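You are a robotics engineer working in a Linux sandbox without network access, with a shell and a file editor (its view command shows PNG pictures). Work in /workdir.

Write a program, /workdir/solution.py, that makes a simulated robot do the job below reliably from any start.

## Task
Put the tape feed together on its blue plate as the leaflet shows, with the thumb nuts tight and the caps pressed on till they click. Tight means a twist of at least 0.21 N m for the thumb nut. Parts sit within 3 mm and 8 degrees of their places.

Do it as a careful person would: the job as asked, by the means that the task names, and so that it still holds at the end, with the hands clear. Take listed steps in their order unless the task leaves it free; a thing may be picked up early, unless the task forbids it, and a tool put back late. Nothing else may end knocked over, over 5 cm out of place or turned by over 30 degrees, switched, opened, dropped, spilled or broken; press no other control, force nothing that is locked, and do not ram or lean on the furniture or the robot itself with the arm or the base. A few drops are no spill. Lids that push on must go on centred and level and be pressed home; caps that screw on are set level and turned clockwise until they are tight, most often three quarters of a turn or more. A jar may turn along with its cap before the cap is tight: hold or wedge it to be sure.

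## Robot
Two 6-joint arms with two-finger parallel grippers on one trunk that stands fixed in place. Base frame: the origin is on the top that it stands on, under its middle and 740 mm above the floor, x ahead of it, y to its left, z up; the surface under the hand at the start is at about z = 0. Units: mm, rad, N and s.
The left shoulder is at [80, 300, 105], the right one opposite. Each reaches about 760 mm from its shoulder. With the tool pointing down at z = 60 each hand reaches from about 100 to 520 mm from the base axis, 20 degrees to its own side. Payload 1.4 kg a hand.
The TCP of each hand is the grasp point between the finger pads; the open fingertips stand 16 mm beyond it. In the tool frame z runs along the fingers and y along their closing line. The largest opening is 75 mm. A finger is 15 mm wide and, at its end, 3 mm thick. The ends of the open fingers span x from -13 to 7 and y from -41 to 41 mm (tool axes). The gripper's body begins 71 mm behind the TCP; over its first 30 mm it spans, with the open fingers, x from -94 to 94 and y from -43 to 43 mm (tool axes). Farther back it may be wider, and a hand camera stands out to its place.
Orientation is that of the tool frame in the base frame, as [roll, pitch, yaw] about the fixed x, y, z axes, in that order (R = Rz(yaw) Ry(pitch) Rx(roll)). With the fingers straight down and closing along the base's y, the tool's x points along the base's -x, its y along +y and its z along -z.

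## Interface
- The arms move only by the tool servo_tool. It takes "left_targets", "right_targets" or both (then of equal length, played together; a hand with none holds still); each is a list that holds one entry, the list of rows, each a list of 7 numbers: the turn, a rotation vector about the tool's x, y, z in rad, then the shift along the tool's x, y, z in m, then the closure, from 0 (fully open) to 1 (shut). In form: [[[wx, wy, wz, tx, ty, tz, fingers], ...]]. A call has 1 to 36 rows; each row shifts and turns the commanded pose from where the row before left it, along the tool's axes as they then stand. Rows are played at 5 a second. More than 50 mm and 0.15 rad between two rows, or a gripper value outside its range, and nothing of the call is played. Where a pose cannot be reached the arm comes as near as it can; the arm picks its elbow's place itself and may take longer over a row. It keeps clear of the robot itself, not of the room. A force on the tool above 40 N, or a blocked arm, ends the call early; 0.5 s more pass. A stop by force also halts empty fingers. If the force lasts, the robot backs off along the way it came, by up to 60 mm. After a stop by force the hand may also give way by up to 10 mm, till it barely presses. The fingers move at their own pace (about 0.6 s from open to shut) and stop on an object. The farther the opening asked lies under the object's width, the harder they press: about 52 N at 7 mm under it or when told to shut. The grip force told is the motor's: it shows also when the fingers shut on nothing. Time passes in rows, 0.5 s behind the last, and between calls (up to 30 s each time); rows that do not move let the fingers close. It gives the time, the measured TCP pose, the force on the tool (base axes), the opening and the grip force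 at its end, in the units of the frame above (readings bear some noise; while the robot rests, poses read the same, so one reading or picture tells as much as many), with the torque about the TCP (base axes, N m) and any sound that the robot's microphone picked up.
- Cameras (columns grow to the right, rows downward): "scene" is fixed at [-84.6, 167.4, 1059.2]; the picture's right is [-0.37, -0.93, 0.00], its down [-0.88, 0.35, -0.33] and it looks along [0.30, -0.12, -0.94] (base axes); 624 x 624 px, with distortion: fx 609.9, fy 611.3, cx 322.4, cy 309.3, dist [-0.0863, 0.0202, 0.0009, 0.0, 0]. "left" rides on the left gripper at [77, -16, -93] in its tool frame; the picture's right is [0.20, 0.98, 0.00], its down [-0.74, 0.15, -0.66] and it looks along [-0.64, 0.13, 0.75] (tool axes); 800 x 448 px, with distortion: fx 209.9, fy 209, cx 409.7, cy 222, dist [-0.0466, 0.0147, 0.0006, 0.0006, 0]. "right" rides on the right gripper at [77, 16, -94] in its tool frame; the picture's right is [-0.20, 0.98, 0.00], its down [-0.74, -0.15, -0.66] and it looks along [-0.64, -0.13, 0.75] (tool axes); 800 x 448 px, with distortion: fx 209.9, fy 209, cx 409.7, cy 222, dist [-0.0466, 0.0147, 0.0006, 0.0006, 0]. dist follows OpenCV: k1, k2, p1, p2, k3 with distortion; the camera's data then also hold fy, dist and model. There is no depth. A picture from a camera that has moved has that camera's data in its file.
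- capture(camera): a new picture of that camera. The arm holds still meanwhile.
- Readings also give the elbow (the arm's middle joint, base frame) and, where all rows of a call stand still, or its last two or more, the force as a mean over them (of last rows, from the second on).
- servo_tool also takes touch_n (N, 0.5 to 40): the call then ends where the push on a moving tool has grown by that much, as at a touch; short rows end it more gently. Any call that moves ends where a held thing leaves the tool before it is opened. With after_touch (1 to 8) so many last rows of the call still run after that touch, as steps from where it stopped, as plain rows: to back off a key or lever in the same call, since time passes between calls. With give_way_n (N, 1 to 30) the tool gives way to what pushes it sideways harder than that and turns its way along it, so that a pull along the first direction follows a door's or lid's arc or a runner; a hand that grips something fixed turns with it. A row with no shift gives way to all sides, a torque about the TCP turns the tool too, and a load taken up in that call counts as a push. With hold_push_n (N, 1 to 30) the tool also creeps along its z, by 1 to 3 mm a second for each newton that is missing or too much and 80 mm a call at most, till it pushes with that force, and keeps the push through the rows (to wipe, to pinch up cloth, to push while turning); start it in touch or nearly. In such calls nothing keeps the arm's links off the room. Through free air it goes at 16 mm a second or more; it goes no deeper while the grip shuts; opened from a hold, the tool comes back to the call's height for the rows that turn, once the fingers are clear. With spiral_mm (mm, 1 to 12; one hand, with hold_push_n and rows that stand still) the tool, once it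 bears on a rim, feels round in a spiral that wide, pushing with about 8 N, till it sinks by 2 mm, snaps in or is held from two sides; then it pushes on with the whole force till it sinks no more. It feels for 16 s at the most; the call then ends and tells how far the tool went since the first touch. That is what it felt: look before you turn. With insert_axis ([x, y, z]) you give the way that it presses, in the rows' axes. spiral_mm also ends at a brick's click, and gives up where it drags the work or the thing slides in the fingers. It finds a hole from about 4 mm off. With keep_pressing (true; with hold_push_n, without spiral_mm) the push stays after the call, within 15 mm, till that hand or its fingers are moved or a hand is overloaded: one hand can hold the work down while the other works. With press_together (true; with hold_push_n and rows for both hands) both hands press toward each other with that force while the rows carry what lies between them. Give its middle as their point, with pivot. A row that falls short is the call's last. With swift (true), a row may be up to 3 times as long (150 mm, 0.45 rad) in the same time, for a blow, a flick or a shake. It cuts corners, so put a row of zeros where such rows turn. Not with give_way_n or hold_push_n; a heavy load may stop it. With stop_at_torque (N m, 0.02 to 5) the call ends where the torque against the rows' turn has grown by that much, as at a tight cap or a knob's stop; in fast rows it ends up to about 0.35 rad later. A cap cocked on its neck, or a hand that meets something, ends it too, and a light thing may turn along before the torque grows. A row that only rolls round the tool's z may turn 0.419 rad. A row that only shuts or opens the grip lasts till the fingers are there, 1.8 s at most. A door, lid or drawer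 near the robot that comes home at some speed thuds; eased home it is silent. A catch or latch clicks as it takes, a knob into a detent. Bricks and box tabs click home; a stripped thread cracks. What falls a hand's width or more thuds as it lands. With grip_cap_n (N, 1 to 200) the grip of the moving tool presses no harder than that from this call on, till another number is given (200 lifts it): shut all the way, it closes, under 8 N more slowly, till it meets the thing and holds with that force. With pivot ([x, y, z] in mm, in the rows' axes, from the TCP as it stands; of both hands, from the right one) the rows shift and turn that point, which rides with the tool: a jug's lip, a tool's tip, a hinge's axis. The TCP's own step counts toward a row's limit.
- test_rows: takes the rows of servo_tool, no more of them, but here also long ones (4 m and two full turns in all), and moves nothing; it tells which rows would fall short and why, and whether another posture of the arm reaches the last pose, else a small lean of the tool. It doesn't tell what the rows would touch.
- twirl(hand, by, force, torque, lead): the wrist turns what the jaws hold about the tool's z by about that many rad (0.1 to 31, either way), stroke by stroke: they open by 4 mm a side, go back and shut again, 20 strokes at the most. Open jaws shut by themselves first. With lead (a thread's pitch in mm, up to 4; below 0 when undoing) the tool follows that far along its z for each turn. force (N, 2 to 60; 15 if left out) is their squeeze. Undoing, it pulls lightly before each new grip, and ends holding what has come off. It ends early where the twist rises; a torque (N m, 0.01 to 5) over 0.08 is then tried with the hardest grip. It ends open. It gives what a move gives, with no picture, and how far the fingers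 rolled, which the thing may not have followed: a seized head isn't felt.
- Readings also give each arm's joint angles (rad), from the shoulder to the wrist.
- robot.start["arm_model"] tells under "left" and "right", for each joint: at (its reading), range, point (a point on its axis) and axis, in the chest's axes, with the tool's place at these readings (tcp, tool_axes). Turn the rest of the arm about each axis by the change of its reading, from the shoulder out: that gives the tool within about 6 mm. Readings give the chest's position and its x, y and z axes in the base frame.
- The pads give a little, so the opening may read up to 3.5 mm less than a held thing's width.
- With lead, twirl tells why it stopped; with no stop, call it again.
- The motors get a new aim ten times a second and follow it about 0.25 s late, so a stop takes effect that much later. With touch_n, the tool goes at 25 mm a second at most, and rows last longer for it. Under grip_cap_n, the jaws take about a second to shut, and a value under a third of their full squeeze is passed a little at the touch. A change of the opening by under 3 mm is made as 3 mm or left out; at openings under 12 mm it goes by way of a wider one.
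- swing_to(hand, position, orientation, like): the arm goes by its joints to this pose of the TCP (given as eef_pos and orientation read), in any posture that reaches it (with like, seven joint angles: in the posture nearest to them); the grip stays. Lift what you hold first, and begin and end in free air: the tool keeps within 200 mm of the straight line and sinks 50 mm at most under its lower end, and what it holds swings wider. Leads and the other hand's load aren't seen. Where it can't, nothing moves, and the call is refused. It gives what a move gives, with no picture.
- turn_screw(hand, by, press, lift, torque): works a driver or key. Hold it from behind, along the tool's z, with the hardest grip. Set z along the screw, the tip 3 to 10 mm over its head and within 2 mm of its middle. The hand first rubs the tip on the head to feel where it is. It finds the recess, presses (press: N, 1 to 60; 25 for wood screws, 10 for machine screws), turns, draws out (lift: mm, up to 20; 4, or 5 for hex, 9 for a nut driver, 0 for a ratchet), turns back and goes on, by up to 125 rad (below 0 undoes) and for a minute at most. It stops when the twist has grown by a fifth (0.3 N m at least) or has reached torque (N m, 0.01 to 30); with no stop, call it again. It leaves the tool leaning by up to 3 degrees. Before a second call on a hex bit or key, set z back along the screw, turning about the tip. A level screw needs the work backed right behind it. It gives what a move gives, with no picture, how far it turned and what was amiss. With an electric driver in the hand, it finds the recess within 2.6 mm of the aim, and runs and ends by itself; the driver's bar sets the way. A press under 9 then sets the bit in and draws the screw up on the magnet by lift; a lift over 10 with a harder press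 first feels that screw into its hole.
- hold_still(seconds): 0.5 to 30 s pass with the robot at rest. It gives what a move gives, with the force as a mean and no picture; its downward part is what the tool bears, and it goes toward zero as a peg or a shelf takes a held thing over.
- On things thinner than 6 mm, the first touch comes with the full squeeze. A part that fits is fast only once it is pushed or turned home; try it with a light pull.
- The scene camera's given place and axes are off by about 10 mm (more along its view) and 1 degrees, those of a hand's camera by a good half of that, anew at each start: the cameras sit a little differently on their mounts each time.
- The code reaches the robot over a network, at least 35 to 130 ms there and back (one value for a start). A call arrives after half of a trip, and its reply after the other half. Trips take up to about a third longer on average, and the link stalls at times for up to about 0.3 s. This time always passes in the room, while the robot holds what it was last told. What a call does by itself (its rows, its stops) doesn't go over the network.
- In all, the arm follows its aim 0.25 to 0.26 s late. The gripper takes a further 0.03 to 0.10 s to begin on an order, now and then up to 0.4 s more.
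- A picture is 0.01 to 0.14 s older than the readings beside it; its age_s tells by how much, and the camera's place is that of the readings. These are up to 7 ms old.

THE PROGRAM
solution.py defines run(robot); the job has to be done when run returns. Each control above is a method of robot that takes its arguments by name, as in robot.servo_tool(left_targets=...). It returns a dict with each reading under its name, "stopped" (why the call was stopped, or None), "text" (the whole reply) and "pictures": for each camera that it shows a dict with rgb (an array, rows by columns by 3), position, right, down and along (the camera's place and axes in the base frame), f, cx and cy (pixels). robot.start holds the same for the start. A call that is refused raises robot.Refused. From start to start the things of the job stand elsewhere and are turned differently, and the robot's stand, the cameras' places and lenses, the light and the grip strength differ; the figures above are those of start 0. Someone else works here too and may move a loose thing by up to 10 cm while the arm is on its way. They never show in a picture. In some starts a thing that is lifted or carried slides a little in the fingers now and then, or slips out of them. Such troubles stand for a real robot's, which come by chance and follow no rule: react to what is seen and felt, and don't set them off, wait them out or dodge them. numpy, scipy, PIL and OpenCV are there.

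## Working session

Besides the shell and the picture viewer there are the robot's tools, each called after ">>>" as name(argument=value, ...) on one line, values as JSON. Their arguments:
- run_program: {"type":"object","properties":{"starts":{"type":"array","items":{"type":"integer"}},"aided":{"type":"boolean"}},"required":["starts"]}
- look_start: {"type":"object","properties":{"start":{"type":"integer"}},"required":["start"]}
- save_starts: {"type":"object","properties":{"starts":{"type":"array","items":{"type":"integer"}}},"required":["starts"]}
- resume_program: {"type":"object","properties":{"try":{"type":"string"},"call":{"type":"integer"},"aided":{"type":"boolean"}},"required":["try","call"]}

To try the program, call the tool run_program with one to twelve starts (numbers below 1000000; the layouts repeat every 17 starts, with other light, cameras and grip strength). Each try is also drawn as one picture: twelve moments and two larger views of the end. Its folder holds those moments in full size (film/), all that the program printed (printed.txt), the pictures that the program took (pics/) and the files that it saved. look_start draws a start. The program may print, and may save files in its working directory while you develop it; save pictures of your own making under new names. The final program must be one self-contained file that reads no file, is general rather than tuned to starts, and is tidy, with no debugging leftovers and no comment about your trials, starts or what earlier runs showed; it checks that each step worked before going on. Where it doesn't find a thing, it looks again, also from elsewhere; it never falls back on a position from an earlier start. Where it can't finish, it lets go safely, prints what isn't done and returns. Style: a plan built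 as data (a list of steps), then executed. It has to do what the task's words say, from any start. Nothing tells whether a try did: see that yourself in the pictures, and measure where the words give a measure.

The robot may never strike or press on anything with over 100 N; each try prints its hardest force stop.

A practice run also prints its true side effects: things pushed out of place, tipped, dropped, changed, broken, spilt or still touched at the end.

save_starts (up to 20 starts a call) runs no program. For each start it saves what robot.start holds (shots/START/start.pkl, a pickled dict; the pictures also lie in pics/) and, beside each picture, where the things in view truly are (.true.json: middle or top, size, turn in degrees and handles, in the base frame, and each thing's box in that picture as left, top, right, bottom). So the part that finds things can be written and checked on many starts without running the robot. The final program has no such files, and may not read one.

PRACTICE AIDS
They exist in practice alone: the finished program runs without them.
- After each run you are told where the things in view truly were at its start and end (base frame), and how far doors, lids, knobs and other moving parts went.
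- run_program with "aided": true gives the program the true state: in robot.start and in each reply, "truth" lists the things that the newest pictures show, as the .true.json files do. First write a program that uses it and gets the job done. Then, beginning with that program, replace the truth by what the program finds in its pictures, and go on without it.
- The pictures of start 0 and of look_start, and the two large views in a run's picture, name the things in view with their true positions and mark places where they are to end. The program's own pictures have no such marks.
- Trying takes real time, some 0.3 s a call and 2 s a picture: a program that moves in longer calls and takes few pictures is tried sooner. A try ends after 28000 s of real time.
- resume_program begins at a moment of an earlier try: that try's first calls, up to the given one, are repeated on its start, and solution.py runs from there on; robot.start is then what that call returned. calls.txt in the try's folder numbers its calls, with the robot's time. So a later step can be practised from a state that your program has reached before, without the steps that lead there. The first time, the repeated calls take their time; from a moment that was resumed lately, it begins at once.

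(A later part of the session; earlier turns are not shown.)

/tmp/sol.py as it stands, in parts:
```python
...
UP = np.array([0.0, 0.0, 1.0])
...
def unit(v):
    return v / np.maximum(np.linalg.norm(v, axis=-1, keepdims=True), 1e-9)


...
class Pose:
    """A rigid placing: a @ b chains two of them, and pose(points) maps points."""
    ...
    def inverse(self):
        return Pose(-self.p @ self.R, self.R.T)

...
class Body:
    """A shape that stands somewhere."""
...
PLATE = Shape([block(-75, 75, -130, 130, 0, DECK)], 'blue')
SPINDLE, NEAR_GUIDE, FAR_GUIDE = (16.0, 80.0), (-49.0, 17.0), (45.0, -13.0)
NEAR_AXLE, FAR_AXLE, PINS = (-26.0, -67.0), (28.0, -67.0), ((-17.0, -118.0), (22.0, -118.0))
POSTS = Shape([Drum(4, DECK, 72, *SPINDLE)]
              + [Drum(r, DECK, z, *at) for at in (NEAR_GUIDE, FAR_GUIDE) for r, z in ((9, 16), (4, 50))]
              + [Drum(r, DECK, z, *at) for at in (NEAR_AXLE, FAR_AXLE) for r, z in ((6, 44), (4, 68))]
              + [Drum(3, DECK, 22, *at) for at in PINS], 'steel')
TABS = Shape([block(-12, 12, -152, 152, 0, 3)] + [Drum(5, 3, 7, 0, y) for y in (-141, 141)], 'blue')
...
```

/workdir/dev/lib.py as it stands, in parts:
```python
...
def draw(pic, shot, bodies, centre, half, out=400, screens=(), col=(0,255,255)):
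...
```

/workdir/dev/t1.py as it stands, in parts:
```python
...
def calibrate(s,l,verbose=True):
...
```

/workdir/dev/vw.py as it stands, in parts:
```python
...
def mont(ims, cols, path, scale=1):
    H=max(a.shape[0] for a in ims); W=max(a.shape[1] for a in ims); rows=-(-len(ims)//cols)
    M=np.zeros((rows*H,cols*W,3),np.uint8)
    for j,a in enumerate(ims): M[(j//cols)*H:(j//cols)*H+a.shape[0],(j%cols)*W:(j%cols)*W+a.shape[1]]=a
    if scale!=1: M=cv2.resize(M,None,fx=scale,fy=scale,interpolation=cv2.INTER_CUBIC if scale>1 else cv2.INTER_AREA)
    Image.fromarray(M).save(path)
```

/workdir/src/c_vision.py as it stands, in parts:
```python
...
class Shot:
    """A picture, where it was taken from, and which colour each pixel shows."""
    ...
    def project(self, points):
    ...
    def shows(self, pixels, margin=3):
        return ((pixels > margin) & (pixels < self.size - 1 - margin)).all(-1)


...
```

```bash
cd /workdir; cat src/c_vision.py src/d_model.py; cat dev/lib.py dev/t1.py dev/base.py
```

```text
# ---------------------------------------------------------------- pictures

def camera_pose(picture):
    """The camera's pose as the picture tells it."""
    u, _, v = np.linalg.svd(np.array([picture['right'], picture['down'], picture['along']], float).T)
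    return Pose(picture['position'], u @ v)


def stiffness(shift, spin):
    """Information matrix of a pose that is known to within these spreads (one, or one per axis)."""
    return np.diag(1 / np.r_[np.broadcast_to(shift, 3), np.broadcast_to(spin, 3)] ** 2)


def sample(image, pixels):
    pixels = pixels.astype(np.float32)
    return cv2.remap(image, pixels[..., 0], pixels[..., 1], cv2.INTER_LINEAR, borderMode=cv2.BORDER_REPLICATE)


class Shot:
    """A picture, where it was taken from, and which colour each pixel shows."""

    def __init__(self, picture, pose):
        self.pose = pose
        self.focal = np.array([picture['f'], picture.get('fy', picture['f'])], float)
        self.centre = np.array([picture['cx'], picture['cy']], float)
        self.distortion = np.r_[np.array(picture.get('dist', []), float), np.zeros(5)][:5]
        rgb = np.asarray(picture['rgb'], np.float32)
        self.size = np.array(rgb.shape[1::-1])
        self.tone = (rgb / 255) ** 1.6
        self.hues = self._classify(np.log(cv2.GaussianBlur(rgb, (0, 0), 0.7) + 3))

    def _classify(self, logs):
        x, y = np.meshgrid(np.arange(60.0, 560, 8), np.arange(-480.0, 360, 8))
        pixels = self.project(np.stack([x, y, 0 * x], -1))
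        top = sample(logs, pixels)[self.shows(pixels)]
        if len(top) < 50:
            top = logs[::8, ::8].reshape(-1, 3)
        green = top[:, 1] - (top[:, 0] + top[:, 2]) / 2
        logs = logs - np.median(top[green > np.percentile(green, 85) - 0.07], axis=0)
        red, green, blue = cv2.split(logs)
        traits = red - green, blue - green, np.maximum(np.maximum(red, green), blue)
        best, hues = np.full(red.shape, 16, np.float32), np.full(red.shape, -1, np.int8)
        for index, (means, spreads) in enumerate(HUES.values()):
            gap = sum(((trait - mean) / spread) ** 2 for trait, mean, spread in zip(traits, means, spreads))
            hues[gap < best] = index
            best = np.minimum(best, gap)
        return hues

    def mask(self, hue):
        return (self.hues == list(HUES).index(hue)).astype(np.float32)

    def project(self, points):
        local = (points - self.pose.p) @ self.pose.R
        x, y = (np.clip(local[..., i] / np.maximum(local[..., 2], 1e-3), -4, 4) for i in (0, 1))
        k1, k2, p1, p2, k3 = self.distortion
        r2 = x * x + y * y
        gain = 1 + r2 * (k1 + r2 * (k2 + r2 * k3))
        bent = np.stack([x * gain + 2 * p1 * x * y + p2 * (r2 + 2 * x * x),
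                         y * gain + p1 * (r2 + 2 * y * y) + 2 * p2 * x * y], -1)
        return np.where(local[..., 2:] > 1, bent * self.focal + self.centre, -1e4)

    def on_level(self, pixels, z):
        """Where the lines of sight of these pixels meet the level z; not a number where they never do."""
        matrix = np.array([[self.focal[0], 0, self.centre[0]], [0, self.focal[1], self.centre[1]], [0, 0, 1]])
        flat = cv2.undistortPointsIter(np.asarray(pixels, float).reshape(-1, 1, 2), matrix, self.distortion,
                                       None, None, (cv2.TERM_CRITERIA_COUNT, 30, 0))[:, 0]
        rays = np.c_[flat, np.ones(len(flat))] @ self.pose.R.T
        return self.pose.p + rays * ((z - self.pose.p[2]) / np.where(rays[:, 2] < -0.05, rays[:, 2], np.nan))[:, None]

    def shows(self, pixels, margin=3):
        return ((pixels > margin) & (pixels < self.size - 1 - margin)).all(-1)


class Outline:
    """Points on those edges of a body that a shot should show, each with the direction across its edge.

    On the silhouette that direction points outward.
    """

    def __init__(self, shot, body, screens):
        shape, eye = body.shape, body.pose.inverse(shot.pose.p)
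        pixel = np.linalg.norm(eye) / shot.focal[0]
        points, tangents = shape.edges(eye, 1.6 * pixel)
        world = body.pose(points)
        pixels = shot.project(world)
        keep = shot.shows(pixels, 4) & ~shape.cuts(eye, points, -0.25)
        self.expected = int(keep.sum())
        for screen in screens:
            keep &= ~screen.cuts(shot.pose.p, world + 4 * unit(shot.pose.p - world), pixel)
        self.points, self.pixels, world = points[keep], pixels[keep], world[keep]
        across = unit(np.cross(tangents[keep], self.points - eye)) * 0.7 * pixel
        hits = [shape.cuts(eye, eye + 3 * (self.points + sign * across - eye), 0) for sign in (1, -1)]
        self.rim = hits[0] != hits[1]
        across[hits[0] & self.rim] *= -1
        along = shot.project(world + 0.1 * tangents[keep] @ body.pose.R.T) - self.pixels
        self.weights = np.minimum(np.linalg.norm(along, axis=1) * 10 * pixel, 1)
        self.normals = unit(along[:, ::-1] * (-1, 1))
        outward = shot.project(body.pose(self.points + across)) - self.pixels
        self.normals[(outward * self.normals).sum(1) < 0] *= -1

    def profiles(self, image, steps):
        lines = self.pixels[:, None] + self.normals[:, None] * steps[:, None]
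        sideways = (self.normals[:, ::-1] * (-0.8, 0.8))[:, None]
        return (sample(image, lines - sideways) + sample(image, lines) + sample(image, lines + sideways)) / 3

    def colour_steps(self, mask, reach):
        """How far out from each silhouette point the body's colour ends, and how clearly."""
        steps = np.arange(-reach - 3.0, reach + 3.5)
        sums = np.cumsum(np.pad(self.profiles(mask, steps), ((0, 0), (1, 0))), axis=1)
        drops = (sums[:, 3:-4] - sums[:, :-7] - sums[:, 7:] + sums[:, 4:-3]) / 3
        best = (drops - 0.3 * np.abs(steps[3:-3]) / reach).argmax(1)
        return steps[3:-3][best], self.rim * (drops[np.arange(len(best)), best] > 0.5)

    def sharp_steps(self, tone, reach):
        """How far across from each point the picture has an edge, to a fraction of a pixel, and how clearly."""
        steps = np.arange(-reach - 1.75, reach + 2, 0.5)
        lines = self.profiles(tone, steps)
        slopes = np.linalg.norm(lines[:, 3:] - lines[:, :-3], axis=2)
        middles, rows = steps[:-3] + 0.75, np.arange(len(lines))
        peaks = (slopes[:, 2:-2] >= slopes[:, 1:-3]) & (slopes[:, 2:-2] >= slopes[:, 3:-1])
        score = peaks * slopes[:, 2:-2] * np.exp(-(middles[2:-2] / reach) ** 2 * 1.5)
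        best = score.argmax(1) + 2
        before, peak, after = (slopes[rows, best + i] for i in (-2, 0, 2))
        offsets = middles[best] + np.clip(0.5 * (after - before) / np.maximum(2 * peak - before - after, 1e-6), -0.6, 0.6)
        contrast = peak / (np.linalg.norm(lines[rows, best + 1] + lines[rows, best + 2], axis=1) / 2 + 0.06)
        return offsets, peaks.any(1) * np.clip((contrast - 0.06) / 0.12, 0, 1)


@dataclass
class Fit:
    """A pose that was fitted to a picture, and how well the picture bears it out."""
    pose: Pose
    information: np.ndarray
    support: float = 0.0
    colour: float = 0.0
    share: float = 0.0


def fit_body(shot, body, prior, screens=(), reaches=(5,), select=None):
    """Moves a body till its edges lie on those in the picture: by its colour first, then finely.

    The prior holds it to where it was given; select may rule out points of its shape.
    """
    pose, mask = body.pose, shot.mask(body.shape.hue)
    for stage, reach in enumerate((*reaches, 2.5, 1.5, 1.5)):
        outline = Outline(shot, Body(body.shape, pose), screens)
        if len(outline.points) < 8:
            return Fit(body.pose, np.zeros((6, 6)))
        wanted = outline.weights * (select(outline.points) if select else 1)
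        if stage < len(reaches):
            (offsets, trust), noise = outline.colour_steps(mask, reach), reach / 4
        else:
            (offsets, trust), noise = outline.sharp_steps(shot.tone, reach), reach / 4
            sides = outline.profiles(mask, np.array([-3.0, -2, 2, 3]))
            coloured = sides[:, :2].max(1) > sides[:, 2:].min(1) + 0.3
            trust = trust * np.where(outline.rim & ~coloured, 0.15, 1)
        targets, swell = outline.pixels + outline.normals * offsets[:, None], 0.0
        for _ in range(4):
            world = pose(outline.points)
            pixels = shot.project(world)
            misses = ((targets - pixels) * outline.normals).sum(1) - swell * outline.rim
            rates = np.stack([((shot.project(world + 0.01 * axis) - pixels) * outline.normals).sum(1) * 100
                              for axis in np.eye(3)], 1)
            rates = np.c_[rates, np.cross(world - pose.p, rates), outline.rim]
            weights = wanted * trust / (noise ** 2 + misses ** 2) / 3
            seen = rates.T @ (rates * weights[:, None])
            seen[6, 6] += 1 / 0.12 ** 2
            pull = rates.T @ (weights * misses) + np.r_[prior @ pose.twist_to(body.pose), -swell / 0.12 ** 2]
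            step = np.linalg.solve(seen + np.pad(prior, (0, 1)), pull)
            pose, swell = pose.nudged(step[:6]), swell + step[6]
    total = max(wanted.sum(), 1e-6)
    return Fit(pose, seen[:6, :6] - np.outer(seen[:6, 6], seen[6, :6]) / seen[6, 6],
               support=float(wanted @ ((np.abs(misses) < 0.75) & (trust > 0.02)) / total),
               colour=float(wanted @ (outline.rim & coloured) / max(wanted @ outline.rim, 1e-6)),
               share=len(outline.points) / max(outline.expected, 1))


def find_plate(shot):
    """The plate's rough pose in a view from above, or None."""
    x, y = np.meshgrid(np.arange(0.0, 700, 2), np.arange(-600.0, 600, 2))
    grid = np.stack([x, y, np.full_like(x, DECK)], -1)
    pixels = shot.project(grid)
    blue = (cv2.blur(sample(shot.mask('blue'), pixels) * shot.shows(pixels), (5, 5)) > 0.5).astype(np.uint8)
    blue = cv2.morphologyEx(blue, cv2.MORPH_OPEN, np.ones((7, 7), np.uint8))
    count, labels = cv2.connectedComponents(blue)
    found = []
    for label in range(1, count):
        middle, (a, b), angle = cv2.minAreaRect(grid[labels == label][:, :2].astype(np.float32))
        misfit = abs(min(a, b) - 150) + abs(max(a, b) - 260)
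        if misfit < 50:
            found.append((misfit, Pose.upright((*middle, 0), wrap(np.radians(angle + 90 * (a > b)), np.pi))))
    return min(found, key=lambda entry: entry[0])[1] if found else None


# ---------------------------------------------------------------- where the hands truly are

SIDES = ('left', 'right')
JOINTS = [0, 1, 3, 4, 5, 6]


def read_pose(reply, side):
    roll, pitch, yaw = reply[side + '_orientation']
    return Pose(reply[side + '_eef_pos'], turn([0, 0, yaw]) @ turn([0, pitch, 0]) @ turn([roll, 0, 0]))


class Chain:
    """The joints of an arm, as its readings have them."""

    def __init__(self, start, side):
        model, chest = start['arm_model'][side], np.array(start['chest position'], float)
        axes = np.array(start['chest axes'], float)
        self.home, self.limits = np.array(model['at'])[JOINTS], np.array(model['range'])[JOINTS]
        self.points = np.array(model['point'])[JOINTS] @ axes + chest
        self.axes = unit(np.array(model['axis'])[JOINTS] @ axes)
        u, _, v = np.linalg.svd((np.array(model['tool_axes']) @ axes).T)
        self.tool = Pose(np.array(model['tcp']) @ axes + chest, u @ v)

    def forward(self, angles):
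        """The tool's pose, and the twist that each joint gives it."""
        R, shift, axes, points = np.eye(3), np.zeros(3), [], []
        for axis, point, angle in zip(self.axes, self.points, angles - self.home):
            axes.append(R @ axis)
            points.append(R @ point + shift)
            R = R @ turn(axis * angle)
            shift = points[-1] - R @ point
        pose, axes = Pose(shift, R) @ self.tool, np.array(axes)
        return pose, np.vstack([np.cross(axes, pose.p - np.array(points)).T, axes.T])

    def bearing(self, point):
        return float(np.arctan2(*(point - self.points[0])[1::-1]))

    def solve(self, pose, angles=None):
        """Joint angles for a pose, or None."""
        if angles is None:
            angles, bearing = self.home.copy(), self.bearing(pose.p)
            angles[0] = bearing * self.axes[0, 2]
            angles[5] = wrap(pose.yaw - bearing) * np.sign(self.axes[5, 2])
        scale = np.array([1, 1, 1, 200, 200, 200.0])
        for _ in range(25):
            at, twists = self.forward(angles)
            miss, twists = at.twist_to(pose) * scale, twists * scale[:, None]
            if miss @ miss < 1e-3:
                return angles
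            step = np.linalg.solve(twists.T @ twists + 10 * np.eye(6), twists.T @ miss)
            angles = angles + step / max(1, np.abs(step).max() / 0.5)
        return None

    def slack(self, angles):
        """How far the nearest joint is from its end, or the elbow from being stretched."""
        if angles is None:
            return -1.0
        ends = np.minimum(angles - self.limits[:, 0], self.limits[:, 1] - angles)
        return float(min(ends.min(), angles[2] - 0.45))


class Calibration:
    """The errors of both arms' joints and camera mounts, and the plate's pose, fitted to all views so far.

    Per arm the unknowns are six joint offsets, the sag of four joints and the twist of the camera's mount.
    """
    ARM = np.r_[0.01, 0.01, 0.025, 0.05, 0.05, 0.05, [0.012] * 4, [5.0] * 3, [0.008] * 3]
    SPREADS = np.r_[ARM, ARM, 25, 25, 0.05]
    PLAY = stiffness(0.45, 0.0028)

    def __init__(self, start, plate):
        self.chains = {side: Chain(start, side) for side in SIDES}
        self.mounts = {side: read_pose(start, side).inverse @ camera_pose(start['pictures'][side]) for side in SIDES}
        self.first_plate, self.values, self.views = plate, np.zeros(len(self.SPREADS)), []

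    def _own(self, side):
        return SIDES.index(side) * len(self.ARM) + np.arange(len(self.ARM))

    @property
    def plate(self):
        x, y, yaw = self.values[-3:]
        return self.first_plate.nudged(np.array([x, y, 0, 0, 0, yaw]))

    def mount(self, side):
        """The camera in the tool frame."""
        return self.mounts[side].nudged(self.values[self._own(side)[10:]])

    def errors(self, side, angles):
        """True less read joint angles."""
        own, twists = self.values[self._own(side)], self.chains[side].forward(angles)[1]
        return own[:6] - np.r_[0, own[6:10] * twists[2, 1:5] / 300, 0]

    def tool(self, side, read, angles):
        """The true pose of a tool that is read as given."""
        chain = self.chains[side]
        return chain.forward(angles + self.errors(side, angles))[0] @ chain.forward(angles)[0].inverse @ read

    def add(self, side, fit, camera, reading=None):
        """Takes in a fit of the plate (with the arm's reading) or of the fingers, made for that camera pose."""
        local = np.kron(np.eye(2), camera.R.T)
        self.views.append((side, camera.inverse @ fit.pose, local @ fit.information @ local.T, reading))
        for _ in range(2):
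            total, pull = np.diag(1 / self.SPREADS ** 2), -self.values / self.SPREADS ** 2
            for view in self.views:
                miss, rates, weight = self._compare(*view)
                weight = weight / (1 + miss @ weight @ miss / 25)
                total += rates.T @ weight @ rates
                pull += rates.T @ weight @ miss
            self.values = self.values + np.linalg.solve(total, pull)

    def _compare(self, side, seen, information, reading):
        """The twist from the expected to the seen camera pose, its rates with the unknowns, and its weight."""
        own, rates = self._own(side), np.zeros((6, len(self.values)))
        tool, target = (self.tool(side, *reading), self.plate) if reading else (Pose(), Pose())
        camera = tool @ self.mount(side)
        rates[:, own[10:]] = np.kron(np.eye(2), tool.R)
        axes, to_target = np.kron(np.eye(2), camera.R), carry(target.p - camera.p)
        weight = to_target.T @ axes @ information @ axes.T @ to_target
        play = stiffness(0.1, 0.001)
        if reading:
            twists = self.chains[side].forward(reading[1])[1]
            rates[:, own[:6]] = carry(camera.p - tool.p) @ twists
            rates[:, own[6:10]] = -rates[:, own[1:5]] * twists[2, 1:5] / 300
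            rates[:, -3:] = -carry(camera.p - target.p)[:, [0, 1, 5]]
            play = self.PLAY
        weight = weight - weight @ np.linalg.solve(weight + play, weight)
        return camera.twist_to(target @ seen.inverse), rates, weight


def carry(lever):
    """Takes a twist about one point to the same motion as a twist about a point that lies a lever away."""
    matrix = np.eye(6)
    matrix[:3, 3:] = np.cross(np.eye(3), lever).T
    return matrix


import glob, os
_src=''.join(open(f).read() for f in sorted(glob.glob('/workdir/src/*.py')))
open('/tmp/sol.py','w').write(_src)
exec(compile(_src,'/tmp/sol.py','exec'))
import pickle, sys, time
from vw import mont
np.set_printoptions(linewidth=220, suppress=True, precision=2)
def draw(pic, shot, bodies, centre, half, out=400, screens=(), col=(0,255,255)):
    u=shot.project(np.array(centre,float)); k=out/2/half
    M=np.array([[-k,0,out/2+u[0]*k],[0,-k,out/2+u[1]*k]])
    im=cv2.warpAffine(pic['rgb'],M,(out,out),flags=cv2.INTER_CUBIC)
    for b in bodies:
        o=Outline(shot,b,screens)
        for q in o.pixels@M[:,:2].T+M[:,2]: cv2.circle(im,(int(round(q[0])),int(round(q[1]))),1 if k>3 else 0,col,-1)
    return im
import sys; sys.path.insert(0,'dev')
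from lib import *
def calibrate(s,l,verbose=True):
    sc=Shot(s['pictures']['scene'],camera_pose(s['pictures']['scene']))
    cal=Calibration(s,find_plate(sc)); n={'left':0,'right':0}; out=[]
    for e in l:
        side=e[1]
        if e[0]!='plate': continue
        pic=e[3]['pictures'][side]; rd=(read_pose(e[2],side),np.array(e[2][side+'_joint angles'])[JOINTS])
        t0=time.time()
        tool=cal.tool(side,*rd); S=Shot(pic,tool@cal.mount(side))
        if n[side]<4:
            S.pose=cal.mount(side); B=Body(fingers(e[2][side+'_opening']),Pose())
            f=fit_body(S,B,stiffness(5,0.01),reaches=(25,12,5) if n[side]==0 else (5,),select=lambda P:(P[:,0]>-47)&(P[:,2]>-53)&((P[:,0]<6.9)|(np.abs(P[:,1])>39.5)))
            cal.add(side,f,S.pose)
            if verbose: print('fing',side,'%.2f %.2f'%(f.support,f.colour),cal.values[cal._own(side)[10:13]],np.degrees(cal.values[cal._own(side)[13:]]))
            S.pose=tool@cal.mount(side)
        scr=[Body(fingers(75),tool),Body(POSTS,cal.plate),Body(TABS,cal.plate)]
        lev=carry(S.pose.p-cal.plate.p)
        pr=lev.T@(stiffness(15,0.06) if n[side]<2 else stiffness(3,0.015))@lev
        f=fit_body(S,Body(PLATE,cal.plate),pr,scr,reaches=(30,12,5) if n[side]<2 else (8,))
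        d=S.pose.twist_to(cal.plate@f.pose.inverse@S.pose)
        P=np.array([0,0,60.]); dp=f.pose(P)-cal.plate(P)
        cal.add(side,f,S.pose,rd); n[side]+=1
        out.append((side,pic,rd,f,S.pose))
        if verbose: print(side,'%.2f %.2f %.2f'%(f.support,f.colour,f.share),d[:3],np.degrees(d[3:]),'dpost',dp,'%.2fs'%(time.time()-t0))
    if verbose:
        for side in SIDES: v=cal.values[cal._own(side)]; print(np.degrees(v[:10]),v[10:13],np.degrees(v[13:]))
        print(cal.plate.p,np.degrees(cal.plate.yaw))
    return cal,out
if __name__=='__main__':
    s,l=pickle.load(open(sys.argv[1]+'/log.pkl','rb')); calibrate(s,l)
import numpy as np
from scipy.spatial.transform import Rotation as Rot
def rv2m(v): return Rot.from_rotvec(v).as_matrix()
def m2rv(R): return Rot.from_matrix(R).as_rotvec()
def rpy(o): return Rot.from_euler('xyz', o).as_matrix()
def Rz(a): return rv2m([0,0,a])
def down(yaw=0.0, lean=0.0): return Rz(yaw) @ rv2m([0,-lean,0]) @ np.diag([-1., 1., -1.])
class Kin:
    def __init__(s, start, side):
        m = start['arm_model'][side]
        s.idx = [0,1,3,4,5,6]
        o = np.array(start['chest position'], float)
        s.q0 = np.array(m['at'])[s.idx]
        s.lim = np.array(m['range'])[s.idx]
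        s.pt = np.array(m['point'])[s.idx] + o
        s.ax = np.array(m['axis'])[s.idx]; s.ax /= np.linalg.norm(s.ax,axis=1)[:,None]
        s.p0 = np.array(m['tcp']) + o
        s.R0 = Rot.from_matrix(np.array(m['tool_axes']).T).as_matrix()
    def fk(s, q, jac=False):
        R = np.eye(3); t = np.zeros(3); A=[]; P=[]
        for a, c, d in zip(s.ax, s.pt, np.asarray(q) - s.q0):
            A.append(R @ a); P.append(R @ c + t)
            r = rv2m(a * d)
            t = t + R @ (c - r @ c); R = R @ r
        p = R @ s.p0 + t; R = R @ s.R0
        if not jac: return p, R
        A=np.array(A); P=np.array(P)
        return p, R, np.vstack([np.cross(A, p - P).T, A.T]), P
    def ik(s, p, R, q=None):
        if q is None:
            q = s.q0.copy(); az = np.arctan2(p[1]-s.pt[0][1], p[0]-s.pt[0][0]); q[0] = az*s.ax[0][2]
            yaw = np.arctan2(-R[0,1], R[1,1]); q[5] = ((yaw-az+np.pi)%(2*np.pi)-np.pi)*s.ax[5][2]
        q = np.array(q, float)
        W = np.array([1,1,1,200,200,200.])
        for _ in range(60):
            pp, RR, J, _ = s.fk(q, True)
            e = np.r_[p - pp, m2rv(R @ RR.T)] * W
            if np.linalg.norm(e) < 0.01: return q
            Jw = J * W[:,None]
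            d = np.linalg.solve(Jw.T @ Jw + 25*np.eye(6), Jw.T @ e)
            q += d / max(1, np.abs(d).max()/0.4)
        return None
    def margin(s, q):
        return -9 if q is None else np.minimum(q - s.lim[:,0], s.lim[:,1] - q).min()
import cv2, pickle, time
class Arm:
    def __init__(s, robot, side):
        s.robot, s.side = robot, side
        s.kin = Kin(robot.start, side) if 'arm_model' in robot.start else None
        s.last = robot.start
        s.p, s.R = s.pose()
        s.grip = 0.0
    def pose(s):
        return np.array(s.last[s.side + '_eef_pos'], float), rpy(s.last[s.side + '_orientation'])
    def az(s, p): return np.arctan2(p[1]-s.kin.pt[0][1], p[0]-s.kin.pt[0][0])
    def rows(s, p, R, step=40., turn=0.12, n=None):
        rv = m2rv(s.R.T @ R)
        d = np.asarray(p, float) - s.p
        n = n or max(1, int(np.ceil(max(np.linalg.norm(d) / step, np.linalg.norm(rv) / turn))))
        out = []; Rc = s.R
        for i in range(n):
            out.append([*(rv / n), *(Rc.T @ d / n / 1000), s.grip])
            Rc = Rc @ rv2m(rv / n)
            m = s.kin.margin(s.kin.ik(s.p + d*(i+1)/n, Rc))
            if m < 0.01:
                print('UNREACHABLE', p, i, n, m); return None
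        return [[float(v) for v in r] for r in out]
    def go(s, p, R=None, step=40., turn=0.12, n=None, still=0, **kw):
        R = s.R if R is None else R
        rows = s.rows(p, R, step, turn, n)
        if rows is None: return None
        rows += [[0, 0, 0, 0, 0, 0, s.grip]] * still
        s.last = s.robot.servo_tool(**{s.side + '_targets': [rows]}, **kw)
        s.p, s.R = np.array(p, float), R
        if 'now the measured' in s.last['text'] or 'out of reach' in s.last['text']: s.p, s.R = s.pose(); print('RESYNC')
        return s.last
    def report(s, tag=''):
        p, R = s.pose()
        print(tag, 't', s.last['time_s'], 'cmd', s.p.round(1), 'err', (p - s.p).round(1), 'rot', np.degrees(m2rv(R @ s.R.T)).round(1), 'F', s.last[s.side + '_force'], 'T', s.last[s.side + '_wrist_torque'], 'open', s.last[s.side + '_opening'], s.last['stopped'])
```

View /workdir/start0/pics/000_scene.png

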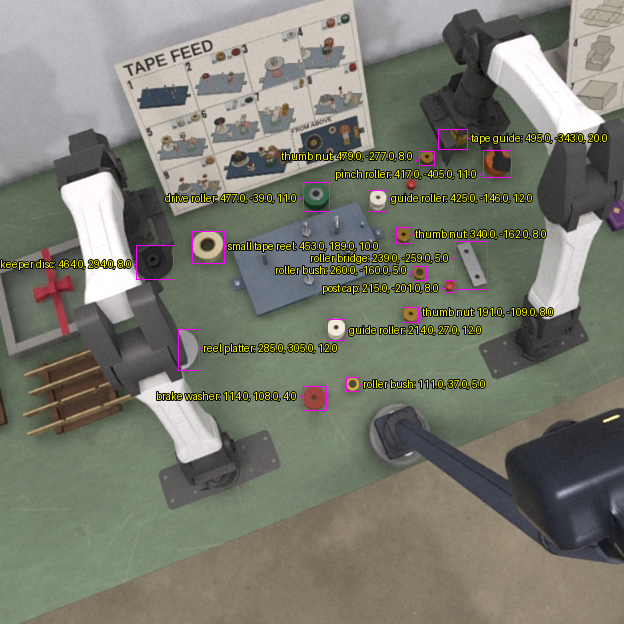

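```bash
cd /workdir; ls runs/007_start7 runs/007_start7/pics | head -40; cat shots/0/pics/*scene*.true.json | head -c 2500; echo; cat dev/vw.py; cat solution.py | tail -50
```

```text
runs/007_start7:
calls.txt
film
film.png
log.pkl
pics
printed.txt
solution.py

runs/007_start7/pics:
000_left.json
000_left.png
000_right.json
000_right.png
000_scene.json
000_scene.png
003_left.json
003_left.png
006_left.json
006_left.png
008_left.json
008_left.png
011_left.json
011_left.png
013_left.json
013_left.png
016_left.json
016_left.png
022_right.json
022_right.png
024_right.json
024_right.png
027_right.json
027_right.png
029_right.json
029_right.png
031_right.json
031_right.png
034_right.json
034_right.png
{"time_s": 0.0, "things": [{"name": "brake washer", "centre": [114.0, 108.0, 4.0], "size": [40.0, 40.0, 8.0], "yaw": 109.0, "tilt": 0, "foot_top_z": [0.0, 8.0], "box": [303, 386, 326, 410]}, {"name": "reel platter", "centre": [285.0, 305.0, 12.0], "size": [78.0, 78.0, 23.0], "yaw": 174.0, "tilt": 0, "foot_top_z": [0.0, 23.0], "box": [178, 329, 199, 370]}, {"name": "small tape reel", "centre": [453.0, 189.0, 10.0], "size": [58.0, 58.0, 19.0], "yaw": 50.0, "tilt": 0, "foot_top_z": [0.0, 19.0], "box": [192, 231, 224, 263]}, {"name": "keeper disc", "centre": [464.0, 294.0, 8.0], "size": [70.0, 70.0, 16.0], "yaw": -148.0, "tilt": 0, "foot_top_z": [0.0, 16.0], "box": [136, 245, 173, 279]}, {"name": "roller bush", "centre": [260.0, -160.0, 5.0], "size": [24.0, 24.0, 10.0], "yaw": 135.0, "tilt": 0, "foot_top_z": [0.0, 10.0], "box": [413, 266, 426, 280]}, {"name": "roller bush", "centre": [111.0, 37.0, 5.0], "size": [24.0, 24.0, 10.0], "yaw": -130.0, "tilt": 0, "foot_top_z": [0.0, 10.0], "box": [346, 377, 359, 391]}, {"name": "drive roller", "centre": [477.0, -39.0, 11.0], "size": [51.0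, 51.0, 22.0], "yaw": -42.0, "tilt": 0, "foot_top_z": [0.0, 22.0], "box": [303, 182, 329, 211]}, {"name": "pinch roller", "centre": [417.0, -405.0, 11.0], "size": [51.0, 51.0, 22.0], "yaw": -48.0, "tilt": 0, "foot_top_z": [0.0, 22.0], "box": [483, 150, 511, 177]}, {"name": "roller bridge", "centre": [239.0, -259.0, 5.0], "size": [26.0, 88.0, 10.0], "yaw": -94.0, "tilt": 0, "foot_top_z": [0.0, 10.0], "box": [455, 241, 487, 289]}, {"name": "guide roller", "centre": [214.0, 27.0, 12.0], "size": [32.0, 32.0, 24.0], "yaw": 155.0, "tilt": 0, "foot_top_z": [0.0, 24.0], "box": [327, 319, 345, 340]}, {"name": "guide roller", "centre": [425.0, -146.0, 12.0], "size": [32.0, 32.0, 24.0], "yaw": 112.0, "tilt": 0, "foot_top_z": [0.0, 24.0], "box": [369, 190, 387, 211]}, {"name": "tape guide", "centre": [495.0, -343.0, 20.0], "size": [18.0, 56.0, 40.0], "yaw": -175.0, "tilt": 0, "foot_top_z": [0.0, 40.0], "box": [438, 129, 467, 149]}, {"name": "thumb nut", "centre": [340.0, -162.0, 8.0], "size": [28.0, 28.0, 15.0], "yaw": 16.0, "tilt": 0, "foot_top_z": [0.0, 15.0], "box": [396, 227, 411, 243]}, {"name": "thumb nut", "centre": [479.0, -277.0, 8.0], "size": [28.0, 28.0, 15.0], "yaw": -10.0, "tilt": 0, "foot_top_z": [0.0, 15.0], "box": [419, 151, 434, 165]}, {"name": "thumb nut", "centre": [191.0, -109.0, 8.0], "size": [28.0, 28.0, 15.0], "yaw": 74.0, "tilt": 0, "foot_top_z": [0.0, 15.0], "box": [403,
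import numpy as np, cv2, pickle
from PIL import Image
def K(p): return np.array([[p['f'],0,p['cx']],[0,p.get('fy',p['f']),p['cy']],[0,0,1.]])
def camR(p):
    from scipy.spatial.transform import Rotation as Rot
    return Rot.from_matrix(np.array([p['right'],p['down'],p['along']]).T).as_matrix()
def proj(p, X, R=None, c=None):
    R = camR(p) if R is None else R; c = np.array(p['position']) if c is None else c
    Y=(np.asarray(X,float)-c)@R
    z=np.maximum(Y[...,2],1e-3); x=Y[...,0]/z; y=Y[...,1]/z
    k1,k2,p1,p2,_=p['dist']; r2=x*x+y*y; g=1+k1*r2+k2*r2*r2
    return np.stack([p['f']*(x*g+2*p1*x*y+p2*(r2+2*x*x))+p['cx'], p['fy']*(y*g+p1*(r2+2*y*y)+2*p2*x*y)+p['cy']],-1)
def ortho(p, o, ex, ey, w, h, R=None, c=None):
    u,v=np.meshgrid(np.arange(w),np.arange(h))
    X=np.array(o)+u[...,None]*np.array(ex)+v[...,None]*np.array(ey)
    m=proj(p,X,R,c).astype(np.float32)
    return cv2.remap(p['rgb'],m[...,0],m[...,1],cv2.INTER_CUBIC)
def mont(ims, cols, path, scale=1):
    H=max(a.shape[0] for a in ims); W=max(a.shape[1] for a in ims); rows=-(-len(ims)//cols)
    M=np.zeros((rows*H,cols*W,3),np.uint8)
    for j,a in enumerate(ims): M[(j//cols)*H:(j//cols)*H+a.shape[0],(j%cols)*W:(j%cols)*W+a.shape[1]]=a
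    if scale!=1: M=cv2.resize(M,None,fx=scale,fy=scale,interpolation=cv2.INTER_CUBIC if scale>1 else cv2.INTER_AREA)
    Image.fromarray(M).save(path)
        rows += [[0, 0, 0, 0, 0, 0, s.grip]] * still
        s.last = s.robot.servo_tool(**{s.side + '_targets': [rows]}, **kw)
        s.p, s.R = np.array(p, float), R
        if 'now the measured' in s.last['text'] or 'out of reach' in s.last['text']: s.p, s.R = s.pose(); print('RESYNC')
        return s.last
    def report(s, tag=''):
        p, R = s.pose()
        print(tag, 't', s.last['time_s'], 'cmd', s.p.round(1), 'err', (p - s.p).round(1), 'rot', np.degrees(m2rv(R @ s.R.T)).round(1), 'F', s.last[s.side + '_force'], 'T', s.last[s.side + '_wrist_torque'], 'open', s.last[s.side + '_opening'], s.last['stopped'])

def run(robot):
    log = []
    def cap(a, tag):
        r = robot.capture(camera=a.side)
        log.append((tag, a.side, a.last, r))
    a = Arm(robot, 'right'); b = Arm(robot, 'left')
    home = {k.side: (k.p.copy(), k.R.copy()) for k in (a, b)}
    b.go([300, 100, 110], down(-1.2, 0.7))
    for yaw in (-0.8, 0, 0.8, 1.57, 2.3):
        a.go([300, -60, 130], down(yaw)); b.last = a.last; cap(b, 'grip')
    a.grip = 0.7; a.go([300, -60, 130], down(0), still=3);  b.last = a.last; cap(b, 'grip'); a.grip = 0
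    a.go(*home['right']); b.go(*home['left'])
    rng = np.random.default_rng(1)
    truth = robot.start['truth']
    for k, sg in ((a, -1), (b, 1)):
        k.go([380, sg*120, 120], down(-sg*0.5, 0.2))
        n = 0
        while n < 12:
            p = np.array([rng.uniform(330, 420), sg*rng.uniform(-30, 120) + 20, rng.uniform(100, 110)])
            az = k.az(p); lean = rng.uniform(0, 0.15); yaw = -sg*rng.uniform(-0.3, 1.7)
            R = rv2m(np.array([np.sin(az),-np.cos(az),0])*lean) @ down(yaw)
            if k.kin.margin(k.kin.ik(p, R)) < 0.05: continue
            if k.go(p, R, still=1): cap(k, 'plate'); n += 1
        for t in truth:
            c = np.array(t['centre'])
            if c[1]*sg < 0 or np.hypot(*c[:2]) < 150: continue
            az = k.az(c)
            for dy, back in ((-0.9, 20), (0, 0), (0.9, 20), (0, -35)):
                if back < 0 and c[0] > 440 and abs(c[1]) < 260: continue
                for lean in (0, 0.2, 0.4):
                    R = rv2m(np.array([np.sin(az),-np.cos(az),0])*lean) @ down(az+dy)
                    p = np.r_[c[:2], 2*c[2]+32] + R[:, 0]*[back, back, 0]
                    if abs(p[0]-370) < 140 and abs(p[1]-20) < 190: p[2] = max(p[2], 60)
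                    up = np.r_[p[:2], 100]
                    if min(k.kin.margin(k.kin.ik(p, R)), k.kin.margin(k.kin.ik(up, R))) > 0.05:
                        if dy < 0 or np.linalg.norm(k.p[:2]-p[:2]) > 60:
                            if not (k.go(np.r_[k.p[:2], 100]) and k.go(up, R)): break
                        if k.go(p, R, still=1): cap(k, t['name'])
                        break
        k.go(np.r_[k.p[:2], 100]); k.go(*home[k.side])
    pickle.dump((robot.start, log), open('log.pkl', 'wb'))
```

```bash
cd /workdir; cat > dev/t2.py <<'E'
import sys; sys.path.insert(0,'dev')
from lib import *
from t1 import calibrate
s,l=pickle.load(open(sys.argv[1]+'/log.pkl','rb'))
cal,out=calibrate(s,l,True)
ims=[]
for side,pic,rd,f,pose in out:
    S=Shot(pic,pose)
    ims.append(draw(pic,S,[Body(PLATE,f.pose),Body(POSTS,f.pose),Body(TABS,f.pose)],f.pose.p,200,out=600,screens=[Body(POSTS,f.pose)][:0]))
k=int(sys.argv[2])
mont([ims[i] for i in range(k,k+6)],3,'v/a.png')
E
python dev/t2.py runs/007_start7 12
```

```text
fing right 0.45 0.99 [ 4.81 -0.62 -1.39] [ 0.56 -0.23  0.16]
right 0.92 0.94 0.93 [-2.15 11.41  1.89] [-1.61  1.36 -0.72] dpost [ 2.73 -7.    5.19] 0.22s
fing right 0.47 0.99 [ 4.71 -0.22 -1.44] [ 0.66 -0.2   0.3 ]
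right 0.88 0.95 0.91 [2.51 1.06 2.35] [0.21 0.99 0.31] dpost [ 0.51 -1.98 -1.5 ] 0.15s
fing right 0.46 0.98 [ 4.8  -0.22 -1.57] [ 0.66 -0.25  0.3 ]
right 0.99 0.90 0.93 [-1.74 -0.59 -3.12] [ 0.19 -0.33  0.01] dpost [1.02 0.15 2.42] 0.14s
fing right 0.47 0.98 [ 4.84 -0.28 -1.52] [ 0.65 -0.27  0.28]
right 0.81 0.95 0.86 [-3.04  0.   -0.44] [-0.   -0.13 -0.24] dpost [ 2.08 -0.06  0.48] 0.15s
right 0.75 0.99 0.75 [-3.32 -5.94 -1.47] [ 0.26 -0.89  0.03] dpost [1.36 5.31 0.24] 0.06s
right 0.96 0.91 0.90 [-0.48  0.09 -1.56] [ 0.15 -0.13  0.31] dpost [ 0.93 -0.76  1.05] 0.06s
right 0.83 0.97 0.82 [-2.79  1.   -0.34] [-0.37 -0.19 -0.09] dpost [2.06 0.02 1.19] 0.06s
right 0.82 0.93 0.81 [-1.82  0.24  0.32] [-0.16 -0.3  -0.1 ] dpost [ 0.86  0.19 -0.06] 0.06s
right 0.69 0.97 0.88 [ 0.92  1.69 -0.63] [-0.19  0.27 -0.02] dpost [-0.33 -1.2   1.54] 0.06s
right 0.74 0.99 0.68 [-0.93 -6.23 -1.64] [0.25 0.02 0.1 ] dpost [1.35 5.53 0.71] 0.06s
right 0.83 0.98 0.89 [-2.46  1.16 -0.31] [-0.26 -0.4   0.21] dpost [ 2.14 -1.    0.23] 0.06s
right 0.85 1.00 0.86 [-1.2  -0.12  0.7 ] [ 0.2  -0.34 -0.17] dpost [-0.12 -0.3  -1.4 ] 0.06s
fing left 0.49 0.96 [ 4.94  5.24 -3.09] [-0.5   0.27  0.18]
left 0.81 0.92 0.92 [-3.65  0.68 -1.72] [ 2.86 -0.43  0.25] dpost [ 2.63 -7.39  1.97] 0.25s
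fing left 0.52 0.97 [ 4.82  5.09 -3.25] [-0.57  0.39  0.15]
left 0.94 0.95 0.95 [ 2.3  -0.8  -0.75] [0.5 0.5 0. ] dpost [-1.15 -0.34  1.38] 0.21s
fing left 0.51 0.97 [ 4.88  5.27 -3.31] [-0.52  0.39  0.2 ]
left 0.79 0.95 0.89 [-1.46 -0.89 -1.42] [ 0.17 -0.18 -0.23] dpost [1.15 0.94 1.16] 0.18s
fing left 0.49 0.99 [ 4.86  5.25 -3.32] [-0.53  0.41  0.19]
left 0.95 0.94 0.82 [ 1.47 -0.94  1.3 ] [-0.21  0.14  0.2 ] dpost [-1.43  1.25 -1.46] 0.18s
left 0.95 0.96 0.86 [ 0.06 -0.79 -0.7 ] [0.28 0.16 0.07] dpost [0.22 0.03 1.28] 0.07s
left 0.96 0.94 0.85 [-1.11 -1.03  0.94] [-0.13 -0.27 -0.27] dpost [ 0.72  1.54 -1.28] 0.09s
left 0.76 0.96 0.88 [-0.16 -0.55 -0.96] [ 0.08  0.02 -0.1 ] dpost [0.26 0.52 1.05] 0.09s
left 0.94 0.92 0.95 [ 1.5  -0.54  1.05] [-0.07  0.2  -0.15] dpost [-1.14  0.83 -0.82] 0.09s
left 0.94 0.89 0.95 [ 1.14  0.58 -0.38] [-0.04  0.11 -0.18] dpost [-0.98 -0.37  0.47] 0.08s
left 0.93 0.97 0.87 [ 0.31 -0.79  0.7 ] [-0.1   0.2  -0.21] dpost [ 0.59  1.32 -0.64] 0.08s
left 0.97 0.97 0.74 [ 0.05 -1.61  0.52] [ 0.54 -0.08  0.19] dpost [-0.45  0.19  0.05] 0.08s
left 0.82 0.95 0.95 [ 2.6  -0.64 -0.62] [ 0.2   0.86 -0.28] dpost [-0.97  0.6   1.66] 0.09s
[ 0.7  -0.42  0.55  0.92  2.69  0.52  0.32  0.02  0.2  -0.19] [ 4.83  5.27 -3.36] [-0.51  0.43  0.21]
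[ 0.32  0.09  0.09  1.11  0.86  0.85  0.23 -0.06  0.   -0.47] [ 4.78 -0.24 -1.57] [ 0.66 -0.23  0.28]
[360.59  72.17   0.  ] -0.06661352588861982
```

View /workdir/v/a.png

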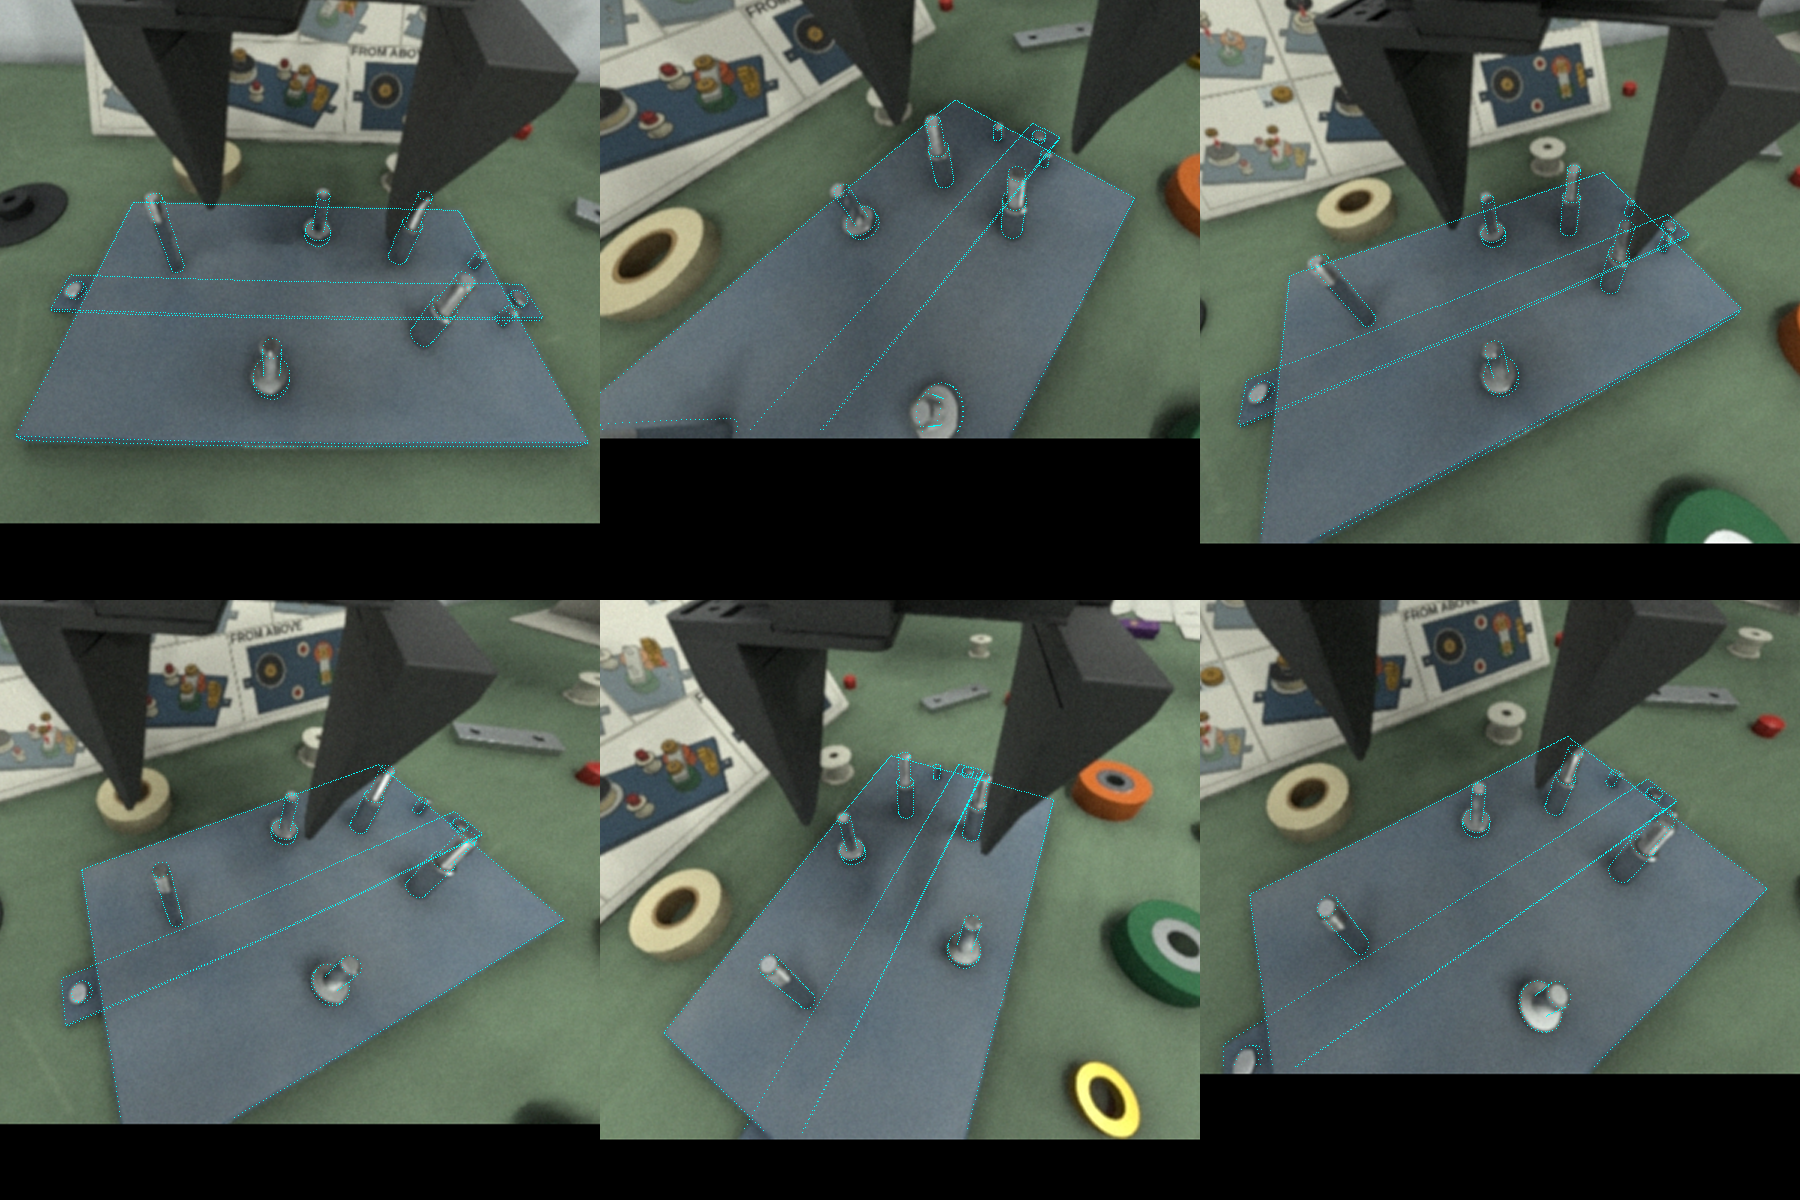

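```bash
cd /workdir; cat > dev/t3.py <<'E'
import sys; sys.path.insert(0,'dev')
from lib import *
from t1 import calibrate
views=[]
for r in ['005_start0','005_start3','005_start7','007_start7']:
    s,l=pickle.load(open('runs/'+r+'/log.pkl','rb'))
    cal,out=calibrate(s,l,False)
    for side,pic,rd,f,pose in out:
        views.append((r,side,pic,f.pose.inverse@pose,f.support))
    print(r,len(out),np.round([o[3].support for o in out],2))
pickle.dump([(a,b,c,d.p,d.R,e) for a,b,c,d,e in views],open('/tmp/views.pkl','wb'))
E
python dev/t3.py
cat > dev/t4.py <<'E'
import sys; sys.path.insert(0,'dev')
from lib import *
V=pickle.load(open('/tmp/views.pkl','rb'))
ims=[]
for at in (SPINDLE,NEAR_GUIDE,NEAR_AXLE,PINS[0]):
    c=np.array([*at,40.])
    cand=[]
    for r,side,pic,p,R,sup in V:
        if sup<0.9: continue
        S=Shot.__new__(Shot); S.pose=Pose(p,R); S.focal=np.array([pic['f'],pic['fy']]); S.centre=np.array([pic['cx'],pic['cy']]); S.distortion=np.array(pic['dist']); S.size=np.array([800,448])
        a,b=S.project(np.array([[*at,10],[*at,70.]]))
        if S.shows(a) and S.shows(b): cand.append((np.linalg.norm(a-b),S,pic))
    cand.sort(key=lambda e:-e[0])
    for L,S,pic in cand[:10:2]:
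        # side view on a plane through the post
        e=unit(np.cross(UP,S.pose.p-c)); u,v=np.meshgrid(np.arange(-20,20,0.125),np.arange(80,0,-0.2))
        X=np.array([*at,0.])+u[...,None]*e+v[...,None]*UP
        im=cv2.remap(pic['rgb'],*S.project(X).astype(np.float32).transpose(2,0,1),cv2.INTER_CUBIC)
        im=np.clip(im*1.3,0,255).astype(np.uint8)
        for z in range(10,80,10): cv2.line(im,(0,int((80-z)*5)),(20,int((80-z)*5)),(255,255,0),1)
        ims.append(im)
mont(ims,5,'v/a.png')
E
python dev/t4.py
```

```text
005_start0 48 [0.58 0.96 0.91 0.99 0.79 0.83 0.77 0.88 0.86 0.62 0.96 0.79 0.96 0.94 0.66 0.78 0.93 0.61 0.92 0.68 0.71 0.94 0.81 0.94 0.7  0.97 0.99 0.99 0.96 0.9  0.99 0.88 0.9  0.8  0.99 0.95 0.96 1.   0.96 0.82 0.71 0.93 0.89
 1.   0.69 0.95 0.94 0.97]
005_start3 48 [0.92 0.95 0.99 1.   0.84 0.94 0.76 0.89 0.84 0.9  0.84 0.96 0.95 0.86 0.52 0.96 0.96 0.92 0.94 0.97 0.86 0.95 0.81 0.98 0.42 0.96 0.98 0.99 0.81 0.87 0.99 0.94 0.98 0.88 0.98 0.91 0.98 0.99 0.86 0.88 0.92 0.97 0.77
 0.99 0.61 0.9  0.86 0.94]
005_start7 48 [0.75 0.81 0.9  0.89 0.77 0.8  0.67 0.75 0.82 0.81 0.84 0.8  0.86 0.78 0.75 0.8  0.96 0.94 0.91 0.79 0.89 0.96 0.68 0.94 0.65 0.86 0.89 0.95 0.73 0.83 0.95 0.85 0.92 0.83 0.87 0.81 0.95 0.77 0.78 0.83 0.62 0.85 0.76
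 0.89 0.59 0.87 0.83 0.9 ]
007_start7 24 [0.92 0.88 0.99 0.81 0.75 0.96 0.83 0.82 0.69 0.74 0.83 0.85 0.81 0.94 0.79 0.95 0.95 0.96 0.76 0.94 0.94 0.93 0.97 0.82]
```

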